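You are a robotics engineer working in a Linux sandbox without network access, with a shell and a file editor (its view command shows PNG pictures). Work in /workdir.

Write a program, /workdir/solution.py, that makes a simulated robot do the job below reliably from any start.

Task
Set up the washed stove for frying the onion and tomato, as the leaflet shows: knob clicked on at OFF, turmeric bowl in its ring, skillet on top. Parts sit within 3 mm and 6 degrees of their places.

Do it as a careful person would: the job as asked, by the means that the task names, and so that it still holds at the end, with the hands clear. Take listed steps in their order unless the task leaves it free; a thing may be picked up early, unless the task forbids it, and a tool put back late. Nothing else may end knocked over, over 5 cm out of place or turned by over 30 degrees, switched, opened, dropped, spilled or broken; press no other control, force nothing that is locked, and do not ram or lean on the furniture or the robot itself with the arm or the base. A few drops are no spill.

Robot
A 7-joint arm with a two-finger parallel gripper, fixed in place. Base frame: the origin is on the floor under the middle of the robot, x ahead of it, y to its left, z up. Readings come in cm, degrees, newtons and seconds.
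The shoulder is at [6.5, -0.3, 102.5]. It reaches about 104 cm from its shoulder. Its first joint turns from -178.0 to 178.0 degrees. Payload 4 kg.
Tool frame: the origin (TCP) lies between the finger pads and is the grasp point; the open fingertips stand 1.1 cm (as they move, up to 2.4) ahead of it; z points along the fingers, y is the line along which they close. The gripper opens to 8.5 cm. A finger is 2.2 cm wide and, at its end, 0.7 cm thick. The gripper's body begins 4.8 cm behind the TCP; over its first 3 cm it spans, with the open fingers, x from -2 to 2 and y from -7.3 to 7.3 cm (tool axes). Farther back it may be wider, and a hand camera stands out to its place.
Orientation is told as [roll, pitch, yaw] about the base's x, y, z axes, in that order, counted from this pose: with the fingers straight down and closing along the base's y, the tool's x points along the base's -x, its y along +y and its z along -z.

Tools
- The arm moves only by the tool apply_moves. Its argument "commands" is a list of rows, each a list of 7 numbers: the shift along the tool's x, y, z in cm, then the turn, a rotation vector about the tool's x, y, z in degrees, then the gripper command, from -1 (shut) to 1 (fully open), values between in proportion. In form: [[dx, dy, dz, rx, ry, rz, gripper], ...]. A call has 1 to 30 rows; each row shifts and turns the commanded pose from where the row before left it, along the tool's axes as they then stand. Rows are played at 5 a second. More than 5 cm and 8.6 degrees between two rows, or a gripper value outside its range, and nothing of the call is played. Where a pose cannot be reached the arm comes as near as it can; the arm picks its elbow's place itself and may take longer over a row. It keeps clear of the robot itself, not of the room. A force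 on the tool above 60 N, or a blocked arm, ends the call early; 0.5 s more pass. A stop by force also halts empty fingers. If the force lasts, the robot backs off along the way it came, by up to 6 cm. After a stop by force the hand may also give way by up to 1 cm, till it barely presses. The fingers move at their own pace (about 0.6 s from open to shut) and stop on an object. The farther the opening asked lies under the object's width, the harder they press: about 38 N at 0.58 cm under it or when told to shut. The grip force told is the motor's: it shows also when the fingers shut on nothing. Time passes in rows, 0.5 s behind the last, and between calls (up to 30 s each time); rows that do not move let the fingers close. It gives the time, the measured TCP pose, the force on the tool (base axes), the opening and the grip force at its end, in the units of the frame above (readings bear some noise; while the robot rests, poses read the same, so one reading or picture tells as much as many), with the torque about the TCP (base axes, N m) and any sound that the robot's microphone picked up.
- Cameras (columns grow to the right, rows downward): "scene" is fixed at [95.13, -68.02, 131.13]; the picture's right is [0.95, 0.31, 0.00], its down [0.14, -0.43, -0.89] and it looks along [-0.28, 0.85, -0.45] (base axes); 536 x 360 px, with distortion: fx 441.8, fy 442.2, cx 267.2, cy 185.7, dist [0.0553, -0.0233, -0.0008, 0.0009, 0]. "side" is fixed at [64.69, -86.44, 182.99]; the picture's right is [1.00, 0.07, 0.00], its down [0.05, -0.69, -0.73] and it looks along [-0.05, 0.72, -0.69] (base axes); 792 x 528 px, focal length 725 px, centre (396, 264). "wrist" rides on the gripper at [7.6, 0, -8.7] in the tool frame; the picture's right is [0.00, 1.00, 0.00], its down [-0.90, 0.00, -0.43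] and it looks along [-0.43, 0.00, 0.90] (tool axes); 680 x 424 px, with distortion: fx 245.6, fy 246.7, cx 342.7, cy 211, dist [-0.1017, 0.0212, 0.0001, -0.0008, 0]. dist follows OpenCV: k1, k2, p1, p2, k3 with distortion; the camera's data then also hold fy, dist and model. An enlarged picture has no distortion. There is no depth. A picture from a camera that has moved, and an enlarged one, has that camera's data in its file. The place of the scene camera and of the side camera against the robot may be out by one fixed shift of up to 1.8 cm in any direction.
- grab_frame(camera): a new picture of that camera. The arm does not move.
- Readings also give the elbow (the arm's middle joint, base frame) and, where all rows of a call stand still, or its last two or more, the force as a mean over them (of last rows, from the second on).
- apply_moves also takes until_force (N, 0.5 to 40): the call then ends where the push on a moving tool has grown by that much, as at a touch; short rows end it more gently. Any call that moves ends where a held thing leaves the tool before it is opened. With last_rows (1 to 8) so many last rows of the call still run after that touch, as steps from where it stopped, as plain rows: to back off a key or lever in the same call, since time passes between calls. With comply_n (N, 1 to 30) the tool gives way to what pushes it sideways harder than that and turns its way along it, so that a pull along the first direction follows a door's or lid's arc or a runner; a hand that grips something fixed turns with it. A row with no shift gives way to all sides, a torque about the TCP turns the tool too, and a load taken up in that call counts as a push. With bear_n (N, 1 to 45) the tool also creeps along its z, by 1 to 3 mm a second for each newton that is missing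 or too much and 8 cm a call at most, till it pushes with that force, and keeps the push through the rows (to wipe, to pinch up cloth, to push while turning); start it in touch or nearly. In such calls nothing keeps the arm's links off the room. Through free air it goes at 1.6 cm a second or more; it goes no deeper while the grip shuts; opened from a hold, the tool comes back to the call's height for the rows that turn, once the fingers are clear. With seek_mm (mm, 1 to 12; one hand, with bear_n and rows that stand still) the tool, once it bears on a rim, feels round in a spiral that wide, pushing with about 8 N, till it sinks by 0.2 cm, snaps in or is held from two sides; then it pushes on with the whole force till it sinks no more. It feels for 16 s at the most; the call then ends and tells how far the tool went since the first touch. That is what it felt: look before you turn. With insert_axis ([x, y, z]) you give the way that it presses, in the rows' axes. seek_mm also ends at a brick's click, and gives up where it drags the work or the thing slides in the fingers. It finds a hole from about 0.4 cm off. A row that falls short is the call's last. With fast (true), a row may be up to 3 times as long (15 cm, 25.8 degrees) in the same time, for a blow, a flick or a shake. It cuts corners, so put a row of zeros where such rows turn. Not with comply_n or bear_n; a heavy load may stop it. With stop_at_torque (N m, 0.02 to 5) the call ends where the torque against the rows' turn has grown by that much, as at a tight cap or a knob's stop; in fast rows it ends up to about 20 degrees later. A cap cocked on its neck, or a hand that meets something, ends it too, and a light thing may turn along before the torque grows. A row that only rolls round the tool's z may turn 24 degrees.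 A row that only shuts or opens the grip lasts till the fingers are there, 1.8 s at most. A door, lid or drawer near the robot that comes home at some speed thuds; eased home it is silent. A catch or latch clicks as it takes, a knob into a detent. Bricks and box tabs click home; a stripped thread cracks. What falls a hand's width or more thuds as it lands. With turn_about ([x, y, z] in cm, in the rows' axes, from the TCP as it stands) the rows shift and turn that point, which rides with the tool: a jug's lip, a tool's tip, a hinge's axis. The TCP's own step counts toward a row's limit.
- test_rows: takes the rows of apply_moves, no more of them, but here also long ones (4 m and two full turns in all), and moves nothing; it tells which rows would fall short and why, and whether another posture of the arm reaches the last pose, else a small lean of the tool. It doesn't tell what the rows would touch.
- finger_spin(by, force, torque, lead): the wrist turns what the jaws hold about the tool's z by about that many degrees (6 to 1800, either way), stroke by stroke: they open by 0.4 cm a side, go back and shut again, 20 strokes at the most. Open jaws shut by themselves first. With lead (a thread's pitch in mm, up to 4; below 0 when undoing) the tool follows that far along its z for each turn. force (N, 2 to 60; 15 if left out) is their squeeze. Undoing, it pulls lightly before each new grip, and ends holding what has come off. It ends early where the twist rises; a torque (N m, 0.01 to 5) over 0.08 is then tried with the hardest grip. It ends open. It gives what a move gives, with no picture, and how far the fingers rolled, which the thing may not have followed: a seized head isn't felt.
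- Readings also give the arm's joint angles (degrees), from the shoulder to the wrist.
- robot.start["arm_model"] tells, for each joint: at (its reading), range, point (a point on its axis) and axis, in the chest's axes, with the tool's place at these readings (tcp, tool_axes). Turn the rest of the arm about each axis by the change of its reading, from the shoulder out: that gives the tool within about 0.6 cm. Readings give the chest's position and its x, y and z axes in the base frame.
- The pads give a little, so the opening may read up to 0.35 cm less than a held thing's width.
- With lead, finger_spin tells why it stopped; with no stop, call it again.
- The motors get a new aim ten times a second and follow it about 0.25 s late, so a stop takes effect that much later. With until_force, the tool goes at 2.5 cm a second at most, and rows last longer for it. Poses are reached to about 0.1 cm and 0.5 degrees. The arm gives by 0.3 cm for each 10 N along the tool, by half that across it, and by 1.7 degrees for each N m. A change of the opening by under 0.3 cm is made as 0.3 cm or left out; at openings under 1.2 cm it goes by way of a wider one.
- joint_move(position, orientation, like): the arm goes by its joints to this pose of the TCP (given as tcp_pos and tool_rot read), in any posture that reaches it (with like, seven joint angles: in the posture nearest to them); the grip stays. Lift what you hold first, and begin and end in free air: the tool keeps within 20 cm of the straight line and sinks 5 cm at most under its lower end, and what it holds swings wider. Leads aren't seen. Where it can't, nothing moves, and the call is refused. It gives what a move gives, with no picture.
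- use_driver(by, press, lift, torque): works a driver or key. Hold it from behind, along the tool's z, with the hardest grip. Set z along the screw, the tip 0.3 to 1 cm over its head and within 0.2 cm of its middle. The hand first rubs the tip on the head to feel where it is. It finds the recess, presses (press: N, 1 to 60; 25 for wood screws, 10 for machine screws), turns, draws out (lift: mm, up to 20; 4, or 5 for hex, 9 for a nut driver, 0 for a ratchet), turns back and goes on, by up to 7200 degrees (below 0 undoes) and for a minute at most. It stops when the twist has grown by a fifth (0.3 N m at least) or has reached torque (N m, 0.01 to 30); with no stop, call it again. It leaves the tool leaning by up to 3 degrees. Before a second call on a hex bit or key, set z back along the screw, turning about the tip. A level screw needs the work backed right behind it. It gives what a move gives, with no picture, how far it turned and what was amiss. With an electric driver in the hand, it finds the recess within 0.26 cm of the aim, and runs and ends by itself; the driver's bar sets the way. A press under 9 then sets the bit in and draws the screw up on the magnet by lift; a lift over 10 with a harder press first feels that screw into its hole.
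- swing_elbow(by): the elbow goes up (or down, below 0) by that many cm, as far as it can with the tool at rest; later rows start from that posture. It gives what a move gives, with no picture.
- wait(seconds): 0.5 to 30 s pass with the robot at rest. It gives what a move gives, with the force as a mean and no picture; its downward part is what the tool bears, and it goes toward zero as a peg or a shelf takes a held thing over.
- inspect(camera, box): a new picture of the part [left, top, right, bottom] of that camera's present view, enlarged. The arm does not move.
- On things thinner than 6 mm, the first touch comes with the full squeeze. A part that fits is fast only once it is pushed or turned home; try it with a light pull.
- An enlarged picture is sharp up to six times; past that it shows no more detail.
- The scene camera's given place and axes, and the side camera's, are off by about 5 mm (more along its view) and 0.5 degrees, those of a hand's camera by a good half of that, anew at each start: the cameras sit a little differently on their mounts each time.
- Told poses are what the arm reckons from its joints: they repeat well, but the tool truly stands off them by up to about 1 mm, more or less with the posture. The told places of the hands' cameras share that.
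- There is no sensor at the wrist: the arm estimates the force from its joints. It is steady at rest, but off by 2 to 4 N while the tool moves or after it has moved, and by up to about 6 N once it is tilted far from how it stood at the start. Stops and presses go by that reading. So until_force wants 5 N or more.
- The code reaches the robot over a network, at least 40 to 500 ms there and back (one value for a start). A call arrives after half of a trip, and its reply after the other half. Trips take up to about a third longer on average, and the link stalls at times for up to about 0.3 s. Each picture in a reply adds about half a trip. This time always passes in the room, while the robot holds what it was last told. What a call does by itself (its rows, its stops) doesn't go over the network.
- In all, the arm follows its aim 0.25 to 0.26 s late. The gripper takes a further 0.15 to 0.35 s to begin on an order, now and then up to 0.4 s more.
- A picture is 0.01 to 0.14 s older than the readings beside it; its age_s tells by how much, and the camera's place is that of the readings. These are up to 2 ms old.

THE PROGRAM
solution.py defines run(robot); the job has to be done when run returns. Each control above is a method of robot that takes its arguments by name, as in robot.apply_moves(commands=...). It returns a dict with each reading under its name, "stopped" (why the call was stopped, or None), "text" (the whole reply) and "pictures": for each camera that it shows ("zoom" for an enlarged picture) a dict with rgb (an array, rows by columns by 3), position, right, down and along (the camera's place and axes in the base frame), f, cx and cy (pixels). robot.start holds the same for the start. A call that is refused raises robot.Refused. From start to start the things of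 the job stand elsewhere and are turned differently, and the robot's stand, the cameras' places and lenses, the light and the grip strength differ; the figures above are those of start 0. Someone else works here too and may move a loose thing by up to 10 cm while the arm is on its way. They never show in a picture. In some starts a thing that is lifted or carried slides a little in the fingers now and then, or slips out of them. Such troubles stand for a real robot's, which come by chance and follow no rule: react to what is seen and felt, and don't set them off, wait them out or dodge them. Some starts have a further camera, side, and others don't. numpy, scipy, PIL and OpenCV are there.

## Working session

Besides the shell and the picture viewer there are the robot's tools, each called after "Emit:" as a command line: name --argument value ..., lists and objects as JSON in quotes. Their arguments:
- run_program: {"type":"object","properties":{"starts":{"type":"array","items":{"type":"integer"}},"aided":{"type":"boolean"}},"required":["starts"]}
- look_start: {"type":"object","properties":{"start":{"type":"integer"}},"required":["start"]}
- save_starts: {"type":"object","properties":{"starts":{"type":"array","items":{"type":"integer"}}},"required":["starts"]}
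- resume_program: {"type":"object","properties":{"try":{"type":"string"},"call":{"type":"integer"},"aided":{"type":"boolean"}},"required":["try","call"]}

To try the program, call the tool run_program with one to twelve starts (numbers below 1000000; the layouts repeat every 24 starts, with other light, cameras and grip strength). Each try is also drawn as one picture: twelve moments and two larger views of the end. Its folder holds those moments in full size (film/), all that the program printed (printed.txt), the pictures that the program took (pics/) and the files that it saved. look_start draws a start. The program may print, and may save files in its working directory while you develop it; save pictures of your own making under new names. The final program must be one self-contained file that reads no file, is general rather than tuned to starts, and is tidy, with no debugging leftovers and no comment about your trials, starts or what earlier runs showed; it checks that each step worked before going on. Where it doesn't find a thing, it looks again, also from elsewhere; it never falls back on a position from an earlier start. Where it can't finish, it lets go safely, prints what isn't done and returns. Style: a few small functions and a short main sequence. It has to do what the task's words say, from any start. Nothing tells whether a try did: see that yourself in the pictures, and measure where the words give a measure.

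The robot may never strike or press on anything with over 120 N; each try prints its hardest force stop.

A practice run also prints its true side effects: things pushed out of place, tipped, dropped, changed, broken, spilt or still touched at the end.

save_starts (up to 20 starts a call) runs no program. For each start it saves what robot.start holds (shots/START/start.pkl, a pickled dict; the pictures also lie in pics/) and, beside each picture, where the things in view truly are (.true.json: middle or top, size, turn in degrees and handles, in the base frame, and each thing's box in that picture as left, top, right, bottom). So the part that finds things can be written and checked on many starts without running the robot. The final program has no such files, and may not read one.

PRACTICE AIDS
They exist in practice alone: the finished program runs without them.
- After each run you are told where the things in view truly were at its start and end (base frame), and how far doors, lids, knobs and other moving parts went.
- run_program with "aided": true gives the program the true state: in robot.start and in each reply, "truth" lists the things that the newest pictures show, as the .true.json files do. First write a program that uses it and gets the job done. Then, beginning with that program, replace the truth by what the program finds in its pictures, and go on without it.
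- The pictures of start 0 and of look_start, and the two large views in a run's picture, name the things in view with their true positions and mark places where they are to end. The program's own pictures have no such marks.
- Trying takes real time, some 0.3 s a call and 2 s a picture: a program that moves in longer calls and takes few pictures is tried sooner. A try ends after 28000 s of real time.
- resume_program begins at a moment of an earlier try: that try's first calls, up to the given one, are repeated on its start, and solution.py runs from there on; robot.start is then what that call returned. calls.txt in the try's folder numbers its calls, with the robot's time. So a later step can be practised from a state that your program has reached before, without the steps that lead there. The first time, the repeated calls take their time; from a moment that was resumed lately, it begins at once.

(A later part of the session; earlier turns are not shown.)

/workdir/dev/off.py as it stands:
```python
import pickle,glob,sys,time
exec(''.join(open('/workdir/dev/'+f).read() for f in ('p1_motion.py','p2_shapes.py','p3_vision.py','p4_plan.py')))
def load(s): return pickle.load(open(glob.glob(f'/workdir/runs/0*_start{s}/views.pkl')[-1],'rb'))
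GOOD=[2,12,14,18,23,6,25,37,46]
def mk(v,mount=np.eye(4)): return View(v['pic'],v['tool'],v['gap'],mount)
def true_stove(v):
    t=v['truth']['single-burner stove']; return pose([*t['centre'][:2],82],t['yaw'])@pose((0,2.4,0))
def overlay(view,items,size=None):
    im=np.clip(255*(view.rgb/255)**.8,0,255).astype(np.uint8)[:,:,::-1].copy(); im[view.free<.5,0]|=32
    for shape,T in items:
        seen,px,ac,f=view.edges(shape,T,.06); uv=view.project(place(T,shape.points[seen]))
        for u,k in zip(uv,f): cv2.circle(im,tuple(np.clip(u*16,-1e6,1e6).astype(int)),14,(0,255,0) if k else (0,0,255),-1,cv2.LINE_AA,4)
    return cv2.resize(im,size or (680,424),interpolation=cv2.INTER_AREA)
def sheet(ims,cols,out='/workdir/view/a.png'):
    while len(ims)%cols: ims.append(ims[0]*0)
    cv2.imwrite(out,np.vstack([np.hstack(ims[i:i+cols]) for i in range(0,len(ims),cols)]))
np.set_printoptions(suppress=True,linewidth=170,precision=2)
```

```bash
cd /workdir/dev && cat p5_job.py && cat p9_debug.py && cat sv.py && ls && ls ../runs
```

```text
# ---------------------------------------------------------------- looking

CLEAR = TABLE + 23      # the empty hand travels with its TCP this high
LOOKOUTS = [(-32, -6), (32, -6), (0, -20), (-22, 4), (22, 4), (-45, -14), (45, -14), (0, 4)]


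def camera_pose(point, distance, heading, slant=0):
    """The tool pose whose camera looks at a point from a distance, slanting towards the heading."""
    tool = pose(yaw=heading, lean=(0, -CAMERA_LEAN - slant)) @ DOWN
    return shifted(tool, point - place(tool @ CAMERA, (0, 0, distance)))


class Scene:
    """What the hand camera has found: its own mount, the stove, and where each part was last seen."""

    def __init__(self, arm):
        self.arm, self.mount, self.stove, self.table_tint = arm, np.eye(4), None, 0
        self.places, self.seated = {}, []
        self.whole = View(arm.robot.start["pictures"]["wrist"], arm.tool, None, self.mount)
        self.camera = inv(arm.tool) @ self.whole.told

    def look(self, points, margin=1.0, hand=False):
        """A picture, enlarged to show the points and a margin round them; the hand is masked unless wanted."""
        arm, size = self.arm, np.array(self.whole.free.shape[::-1])
        around = np.reshape(points, (-1, 1, 3)) + margin * np.r_[circle(1, 0, 12), circle(0.6, 0.8, 6)]
        pixels = np.clip(self.whole.project(around.reshape(-1, 3), arm.tool @ self.camera @ self.mount), 0, size)
        half = size / 2 * max(*np.ptp(pixels, axis=0) / size, 1 / 6)
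        middle = np.clip((pixels.min(0) + pixels.max(0)) / 2, half, size - half)
        if half[0] > 0.45 * size[0]:
            reply = arm.robot.grab_frame(camera="wrist")
        else:
            reply = arm.robot.inspect(camera="wrist", box=np.r_[middle - half, middle + half].astype(int).tolist())
        return View(*reply["pictures"].values(), arm.tool, None if hand else arm.gap, self.mount)

    def aim(self, point, distance, heading, slant=0):
        self.arm.travel(self.arm.drawn_in(camera_pose(point, distance, heading, slant)))

    def find_stove(self):
        """Look round for the stove, beginning where the room's camera points."""
        arm, room = self.arm, self.arm.robot.start["pictures"]["scene"]
        middle = room["position"] + np.multiply(room["along"], (TABLE + 8 - room["position"][2]) / room["along"][2])
        for bearing in arm.bearing(middle) + np.array([0, 30, -30, 60, -60]):
            spot = place(pose([*arm.shoulder[:2], TABLE], bearing), (50, 0, 0))
            arm.unfold(camera_pose(spot, 50, bearing))
            view = self.look(spot, 45)
            for _, T in Plan(view, 0).likely(STOVE, TABLE + 8):
                self.stove, share = fit_any_yaw(view, STOVE, T)
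                if share > 0.5 and self.measure_stove():
                    return True
        return False

    def measure_stove(self):
        """View the stove from several sides, to learn its exact place and the camera's mount."""
        views, ahead = [], angles(self.stove)[0] + 90
        for spot, distance, turn, slant in (((0, -12), 36, 0, 0), ((9, -10), 27, 65, 0), ((-10, -6), 26, -90, -5),
                                            ((6, -15), 26, -10, 25), ((0, -8), 26, 0, -22)):
            self.aim(place(self.stove, (*spot, 0)), distance, ahead + turn, slant)
            views.append(self.look(place(self.stove, STOVE.points)))
        hand = self.look(place(self.arm.tool, FINGERS.points), hand=True)
        mount, self.stove = calibrate(views, hand, self.stove)
        self.mount = mount
        for view in views:
            view.camera = view.told @ mount
        beside = views[0].project(place(self.stove, [[(x, y, -8) for x in (-22, -19, 19, 22) for y in range(-14, 10)]]))
        self.table_tint = tint(np.median(sample(views[0].rgb, beside)[sample(views[0].free, beside) > 0.5], axis=0))
        return np.median([agreement(view, STOVE, self.stove) for view in views]) > 0.6

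    def survey(self, spot):
        """Look down on a spot and note the loose parts round it; gives those that were seen."""
        ahead = self.stove[:3, 1]
        self.aim(np.r_[spot[:2], TABLE] - 5 * ahead, 37, angles(self.stove)[0] + 90)
        view = self.look([*spot[:2], TABLE], 24)
        plan, seen = Plan(view, self.table_tint), []
        for shape in (STOVE, *self.seated):
            plan.rub_out(shape, self.places.get(shape, self.stove))
        cells = place(inv(self.stove), plan.cells)
        levels = ((self.stove[2, 3], on_stove(cells)),
                  (self.stove[2, 3] - 8, ~on_stove(cells) & (abs(cells[..., 1] + 8) < 36)))
        for part in (part for part in SEARCH_ORDER if part not in self.seated):
            likely = sorted((c for level in levels for c in plan.likely(part, *level)), key=lambda c: -c[0])
            for T in [T for score, T in likely[:3] if score > 0.25] + self.left_on_stove(part):
                T, share = fit_any_yaw(view, part, T)
                if T[2, 3] > TABLE + 4:
                    T, share = fit_resting(view, part, T)
                if share > 0.6 and is_marked(view, part, T):
                    self.places[part] = T
                    plan.rub_out(part, T)
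                    seen.append(part)
                    break
        return seen

    def left_on_stove(self, part):
        """The part's last known place, if that is on top of the stove."""
        return [T for T in [self.places.get(part, pose())] if T[2, 3] > TABLE + 4]

    def find(self, part, attempt):
        """Look for a part where it was last seen, then from other places."""
        spots = np.roll([place(self.stove, (*spot, 0)) for spot in LOOKOUTS], -attempt, axis=0)
        if part in self.places:
            aside = 4 * min(attempt, 1) * np.array([np.cos(2 * attempt), np.sin(2 * attempt), 0])
            spots = [self.places[part][:3, 3] + aside, *spots]
        return any(part in self.survey(spot) for spot in spots)

    def ground(self, without=None):
        return Ground(self.stove, {part: T for part, T in self.places.items() if part is not without})

    def in_hand(self, part, held):
        """The part's pose in the tool frame, which was last held; None if it is no longer there."""
        arm = self.arm
        if not grips_something(arm):
            return None
        view = self.look(place(arm.tool @ held, part.points))
        T, share = fit(view, part, arm.tool @ held, (0.3, 0.3, 0.2, 2, 2, 3))
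        if share < 0.75:
            slides = [arm.tool @ nudge((x, 0, z, 0, turn, 0)) @ held for x in (-0.6, -0.3, 0, 0.3, 0.6)
                      for z in (-0.3, 0, 0.3, 0.6, 0.9) for turn in (-16, -8, 0, 8, 16)]
            T, share = max((T, share), fit_best(view, part, slides, (0.4, 0.4, 0.4, 5, 5, 5)), key=lambda r: r[1])
        return inv(arm.tool) @ T if share > 0.4 else held

    def is_seated(self, part):
        """Look closely at the part's seat; notes where the part is if it is there or nearly."""
        seat = self.stove @ part.seat
        self.aim(place(seat, (0, 0, part.height)), 17 + 1.6 * part.radius, self.arm.bearing(seat[:3, 3]), 25)
        view = self.look(place(seat, part.points), 1.5)
        T, share = fit_resting(view, part, seat)
        off = step_of(inv(seat) @ T)
        if share > 0.6:
            self.places[part] = T
        return share > 0.6 and norm(off[:3]) < 0.25 and norm(off[3:]) < 4


def is_marked(view, part, T):
    """Whether the lines that tell how a part is turned are seen."""
    seen, _, _, found = view.edges(part, T, 0.08)
    return not part.period or found[seen >= len(part.round.points)].sum() > 0.4 * (len(part.points) - len(part.round.points))


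def grips_something(arm):
    return arm.gap > 0.08


# ---------------------------------------------------------------- handling

def backed(tool, by):
    return tool @ pose((0, 0, -by))


def pick(arm, scene, part, grip):
    """Grip the part; gives its pose in the tool frame, or None if that failed."""
    T = scene.places[part]
    arm.travel(backed(T @ grip.tool, 4), grip.opening)
    view = scene.look(place(T, part.points), 1.5)
    T, share = fit_resting(view, part, T)
    if share < 0.55:
        return None
    scene.places[part], tool = T, T @ grip.tool
    arm.move(backed(tool, 2.5), speed=8)
    arm.settle(backed(tool, 2.5))
    if arm.move(tool, speed=2.5, touch=10):
        arm.jaws(0)
        if grips_something(arm) and abs(arm.gap + 0.1 - grip.width) < 0.45:
            return inv(arm.tool) @ T
    let_go(arm, grip)
    return None


def carry(arm, ground, part, held, target):
    """Lift the part over all that is in the way and bring it to above the target."""
    start, end = arm.tool, shifted(target @ inv(held), (0, 0, part.entry + 1.2))
    load = np.vstack([place(held, part.cloud[::5] * (1, 1, 0)), hand_cloud(arm.gap)])
    way = [pose(q[:3], q[3], q[4:]) @ DOWN for q in np.linspace(arm.course(start), arm.course(end), 25)]
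    height = max(max(tool[2, 3] - ground.room(tool, load)[1] for tool in way) + 1.2, end[2, 3])
    up, over = (arm.drawn_in(shifted(tool, (0, 0, height - tool[2, 3]))) for tool in (start, end))
    return arm.move(shifted(start, (0, 0, 1)), speed=5) and arm.move(up, over, end, speed=15)


def put(arm, scene, part, held, target):
    """Line the held part up over the target and lower it till it is home."""
    for lift in (1.2, 0.6, 0.3):
        held = scene.in_hand(part, held)
        if held is None:
            return False
        above = shifted(target @ inv(held), (0, 0, part.entry + lift))
        sideways = norm((arm.tool @ held - target)[:2, 3])
        arm.move(above, speed=5)
        arm.settle(above)
        if lift < 1 and sideways < 0.1:
            break
    arm.move(shifted(target @ inv(held), (0, 0, part.drop)), speed=0.8, touch=7)
    if part.push and norm((target - scene.stove @ part.seat)[:3, 3]) < 1:
        arm.press(part.push)
    scene.places[part] = arm.tool @ held
    return True


def let_go(arm, grip):
    """Open the fingers and draw them out along themselves."""
    arm.jaws(min(grip.opening, grip.width + 1.6))
    arm.move(arm.drawn_in(backed(arm.tool, 4)), speed=6)


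def set_part(arm, scene, part):
    """Bring one part to its seat; True once it is seen to be there."""
    for attempt in range(8):
        if not scene.find(part, attempt):
            return False
        ground = scene.ground(without=part)
        way = choose(arm, ground, part, scene.stove, scene.places[part])
        if way is None:
            continue
        grip, target, final = way
        held = pick(arm, scene, part, grip)
        if held is None:
            continue
        carry(arm, ground, part, held, target)
        scene.places[part] = arm.tool @ held
        put(arm, scene, part, held, target)
        let_go(arm, grip)
        if final and scene.is_seated(part):
            scene.seated.append(part)
            return True
    return False


def run(robot):
    arm = Arm(robot)
    scene = Scene(arm)
    if scene.find_stove():
        for spot in LOOKOUTS[:3]:
            scene.survey(place(scene.stove, (*spot, 0)))
        for part in PARTS:
            if not set_part(arm, scene, part):
                break
    arm.travel(arm.drawn_in(shifted(arm.tool, (0, 0, 10))))
    left = [part.name for part in PARTS if part not in scene.seated]
    print("Not in place: " + ", ".join(left) if left else "The stove is set up.")


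# ======== development logging
import pickle, time
np.set_printoptions(suppress=True, linewidth=170, precision=2)
LOG = []; JOINTS = []; TRUTH = {}; VIEWS = []; CTX = ['']
def _tp(shape):
    n = {'skillet': 'onion skillet', 'stove': 'single-burner stove'}.get(shape.name, shape.name)
    if n not in TRUTH: return None
    t = TRUTH[n]; T = pose([*t['centre'][:2], t['foot_top_z'][0]], t['yaw'])
    if n == 'onion skillet': T = T @ pose((-7.25, 0, 0))
    if n == 'pronged stand': T = T @ pose(yaw=45)
    if n == 'single-burner stove': T = T @ pose((0, 2.4, 8))
    return T
def _err(shape, T):
    R = _tp(shape)
    if R is None or T is None: return ''
    n = {'skillet': 'onion skillet', 'stove': 'single-burner stove'}.get(shape.name, shape.name)
    return f"err {(T - R)[:3, 3]} yaw {wrap(angles(T)[0] - angles(R)[0], shape.period) if shape.period else 0:.1f} truetilt {TRUTH[n]['tilt']}"
def log(*a): LOG.append(' '.join(map(str, a)))
class Spy:
    def __init__(s, r): s.r = r; s.start = r.start; s.Refused = r.Refused; s.n = 0; s.t = 0
    def __getattr__(s, k):
        def f(**kw):
            o = getattr(s.r, k)(**kw); s.n += 1; s.t = o.get('time_s', s.t)
            for t in o.get('truth') or []: TRUTH[t['name']] = t
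            snd = [o['text'][max(0, o['text'].index(w) - 25):][:60] for w in ('click', 'thud', 'crack') if w in o['text']]
            st = str(o.get('stopped') or '').replace('stopped in ', '').replace('the force on the tool changed by as much as was asked', 'touch').split(';')[0]
            if st or snd: log(f'    #{s.n} {st[:90]} F={o.get("ft_force")}', snd or '')
            if 'joint angles' in o:
                j = np.array(o['joint angles'])
                if (abs(j) > [168, 120, 165, 141, 165, 113, 165]).any(): log(f'    #{s.n} JOINTS', j)
                JOINTS.append((s.n, j))
            return o
        return f
_look = Scene.look
def look(self, *a, **k):
    v = _look(self, *a, **k)
    VIEWS.append(dict(name=CTX[0], pic=v.lens, tool=v.tool, gap=self.arm.gap, truth=dict(TRUTH), mount=self.mount, stove=self.stove, n=self.arm.robot.n, fits=[], places={p.name: T for p, T in self.places.items()}, seated=[p.name for p in self.seated]))
    return v
Scene.look = look
_fit = fit
def fit(view, shape, T, *a, **k):
    r = _fit(view, shape, T, *a, **k)
    if VIEWS: VIEWS[-1]['fits'].append((shape.name, T, r[0], r[1]))
    return r
def _last(): f = max(VIEWS[-1]['fits'], key=lambda f: f[3]); return f"v{len(VIEWS) - 1} q={f[3]:.2f}/{len(VIEWS[-1]['fits'])}", f[2]
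def wrapm(cls, name, after):
    old = getattr(cls, name) if cls else globals()[name]
    def new(*a, **k):
        prev = CTX[0]; CTX[0] = name + ':' + ''.join(x.name for x in a if isinstance(x, Shape))
        r = old(*a, **k); after(r, *a, **k); CTX[0] = prev
        return r
    if cls: setattr(cls, name, new)
    else: globals()[name] = new
wrapm(Scene, 'find_stove', lambda r, s: log('stove', r, _err(STOVE, s.stove), 'mount', step_of(s.mount)))
wrapm(Scene, 'survey', lambda r, s, spot: log(f'  #{s.arm.robot.n} survey v{len(VIEWS) - 1}', [p.name.split()[-1][:4] + (f'!{norm((s.places[p] - _tp(p))[:3, 3]):.1f}' if _tp(p) is not None and norm((s.places[p] - _tp(p))[:3, 3]) > .5 else '') for p in r]))
wrapm(None, 'choose', lambda r, arm, g, p, S, T: log(p.name.upper(), f't={arm.robot.t:.0f}', r and f'final={r[2]} twist {arm.twist(T @ r[0].tool):.0f}>{arm.twist(r[1] @ r[0].tool):.0f} tilt {np.degrees(np.arccos(min(1, -r[0].tool[2, 2]))):.0f}'))
wrapm(None, 'pick', lambda r, arm, s, p, g: log(f'  #{arm.robot.n} pick', r is not None, _last()[0], f'gap {arm.gap:.2f}', _err(p, _last()[1]), 'vs plan', r is not None and step_of(r @ g.tool)))
wrapm(None, 'carry', lambda r, arm, *a: log(f'  #{arm.robot.n} carry', r, f'gap {arm.gap:.2f}'))
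wrapm(Scene, 'in_hand', lambda r, s, p, h: log(f'  #{s.arm.robot.n} hand', r is not None and (_last()[0], step_of(inv(h) @ r), _err(p, s.arm.tool @ r))))
wrapm(None, 'put', lambda r, arm, s, p, h, T: log(f'  #{arm.robot.n} put', r, r and step_of(inv(T) @ s.places[p]), 'F', arm.reply['ft_force']))
def _seat(r, s, p):
    t = _tp(p); S = _tp(STOVE)
    log(f'  #{s.arm.robot.n} seated', r, _last()[0], step_of(inv(s.stove @ p.seat) @ _last()[1]), '| true', t is not None and S is not None and place(inv(S @ p.seat), t[:3, 3]), _err(p, _last()[1]))
wrapm(Scene, 'is_seated', _seat)
_run = run
def run(robot):
    for t in robot.start.get('truth') or []: TRUTH[t['name']] = t
    spy = Spy(robot)
    try: _run(spy)
    except BaseException:
        import traceback; log(traceback.format_exc()); print(traceback.format_exc()[-600:])
    finally:
        log('calls', spy.n, 'time', spy.t)
        open('log.txt', 'w').write('\n'.join(LOG) + '\n')
        for v in VIEWS: v['pic'] = dict(v['pic'], rgb=cv2.imencode('.png', v['pic']['rgb'])[1])
        pickle.dump(JOINTS, open('joints.pkl', 'wb'))
        pickle.dump(VIEWS, open('views.pkl', 'wb'))
from off import *
SH={p.name:p for p in PARTS+[STOVE]}
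def views(run):
    V=pickle.load(open(glob.glob(f'/workdir/runs/{run}*/views.pkl')[-1],'rb'))
    for v in V: v['pic']['rgb']=cv2.imdecode(v['pic']['rgb'],1)
    return V
def show(v,size=(680,424),label=''):
    w=mk(v,v['mount']); best={}
    for n,T0,T,q in v['fits']:
        if n in SH and (n not in best or q>=best[n][1] or SH[n].period and best[n][2]): best[n]=(T,q,n not in best)
    im=overlay(w,[(SH[n],b[0]) for n,b in best.items()],size); cv2.putText(im,label+v['name'],(4,14),0,.45,(255,255,255),1); return im
if __name__=='__main__':
    ims=[]; n=sum(a.isdigit() for a in sys.argv[1:]); size=(680,424) if n<=6 else (453,282)
    for a in sys.argv[1:]:
        if not a.isdigit(): V=views(a[1:])
        else: ims.append(show(V[int(a)],size,a+' '))
    sheet(ims,min(n,2) if n<=6 else 3 if n<=9 else 4)
ba.py
ba2.py
ba3.pkl
cal.pkl
cal3.pkl
e1.py
e2.py
e3.py
e4.py
lay.py
lib0.py
mk.sh
mont.py
off.py
p1_motion.py
p2_shapes.py
p3_vision.py
p4_plan.py
p5_job.py
p9_debug.py
rz.py
s1.py
s2.py
s3.py
s4.py
sv.py
t1.py
t2.py
t3.py
t4.py
t5.py
t6.py
t7.py
t8.py
t9.py
views1.pkl
views3.pkl
vis0.py
x.py
x1.py
003_start0
004_start0
005_start0
006_start3
007_start1
008_start1
009_start2
010_start12
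010_start14
010_start18
010_start20
010_start23
010_start25
010_start37
010_start40
010_start46
010_start6
011_start0
012_start0
012_start4
013_start0
014_start0
014_start4
```

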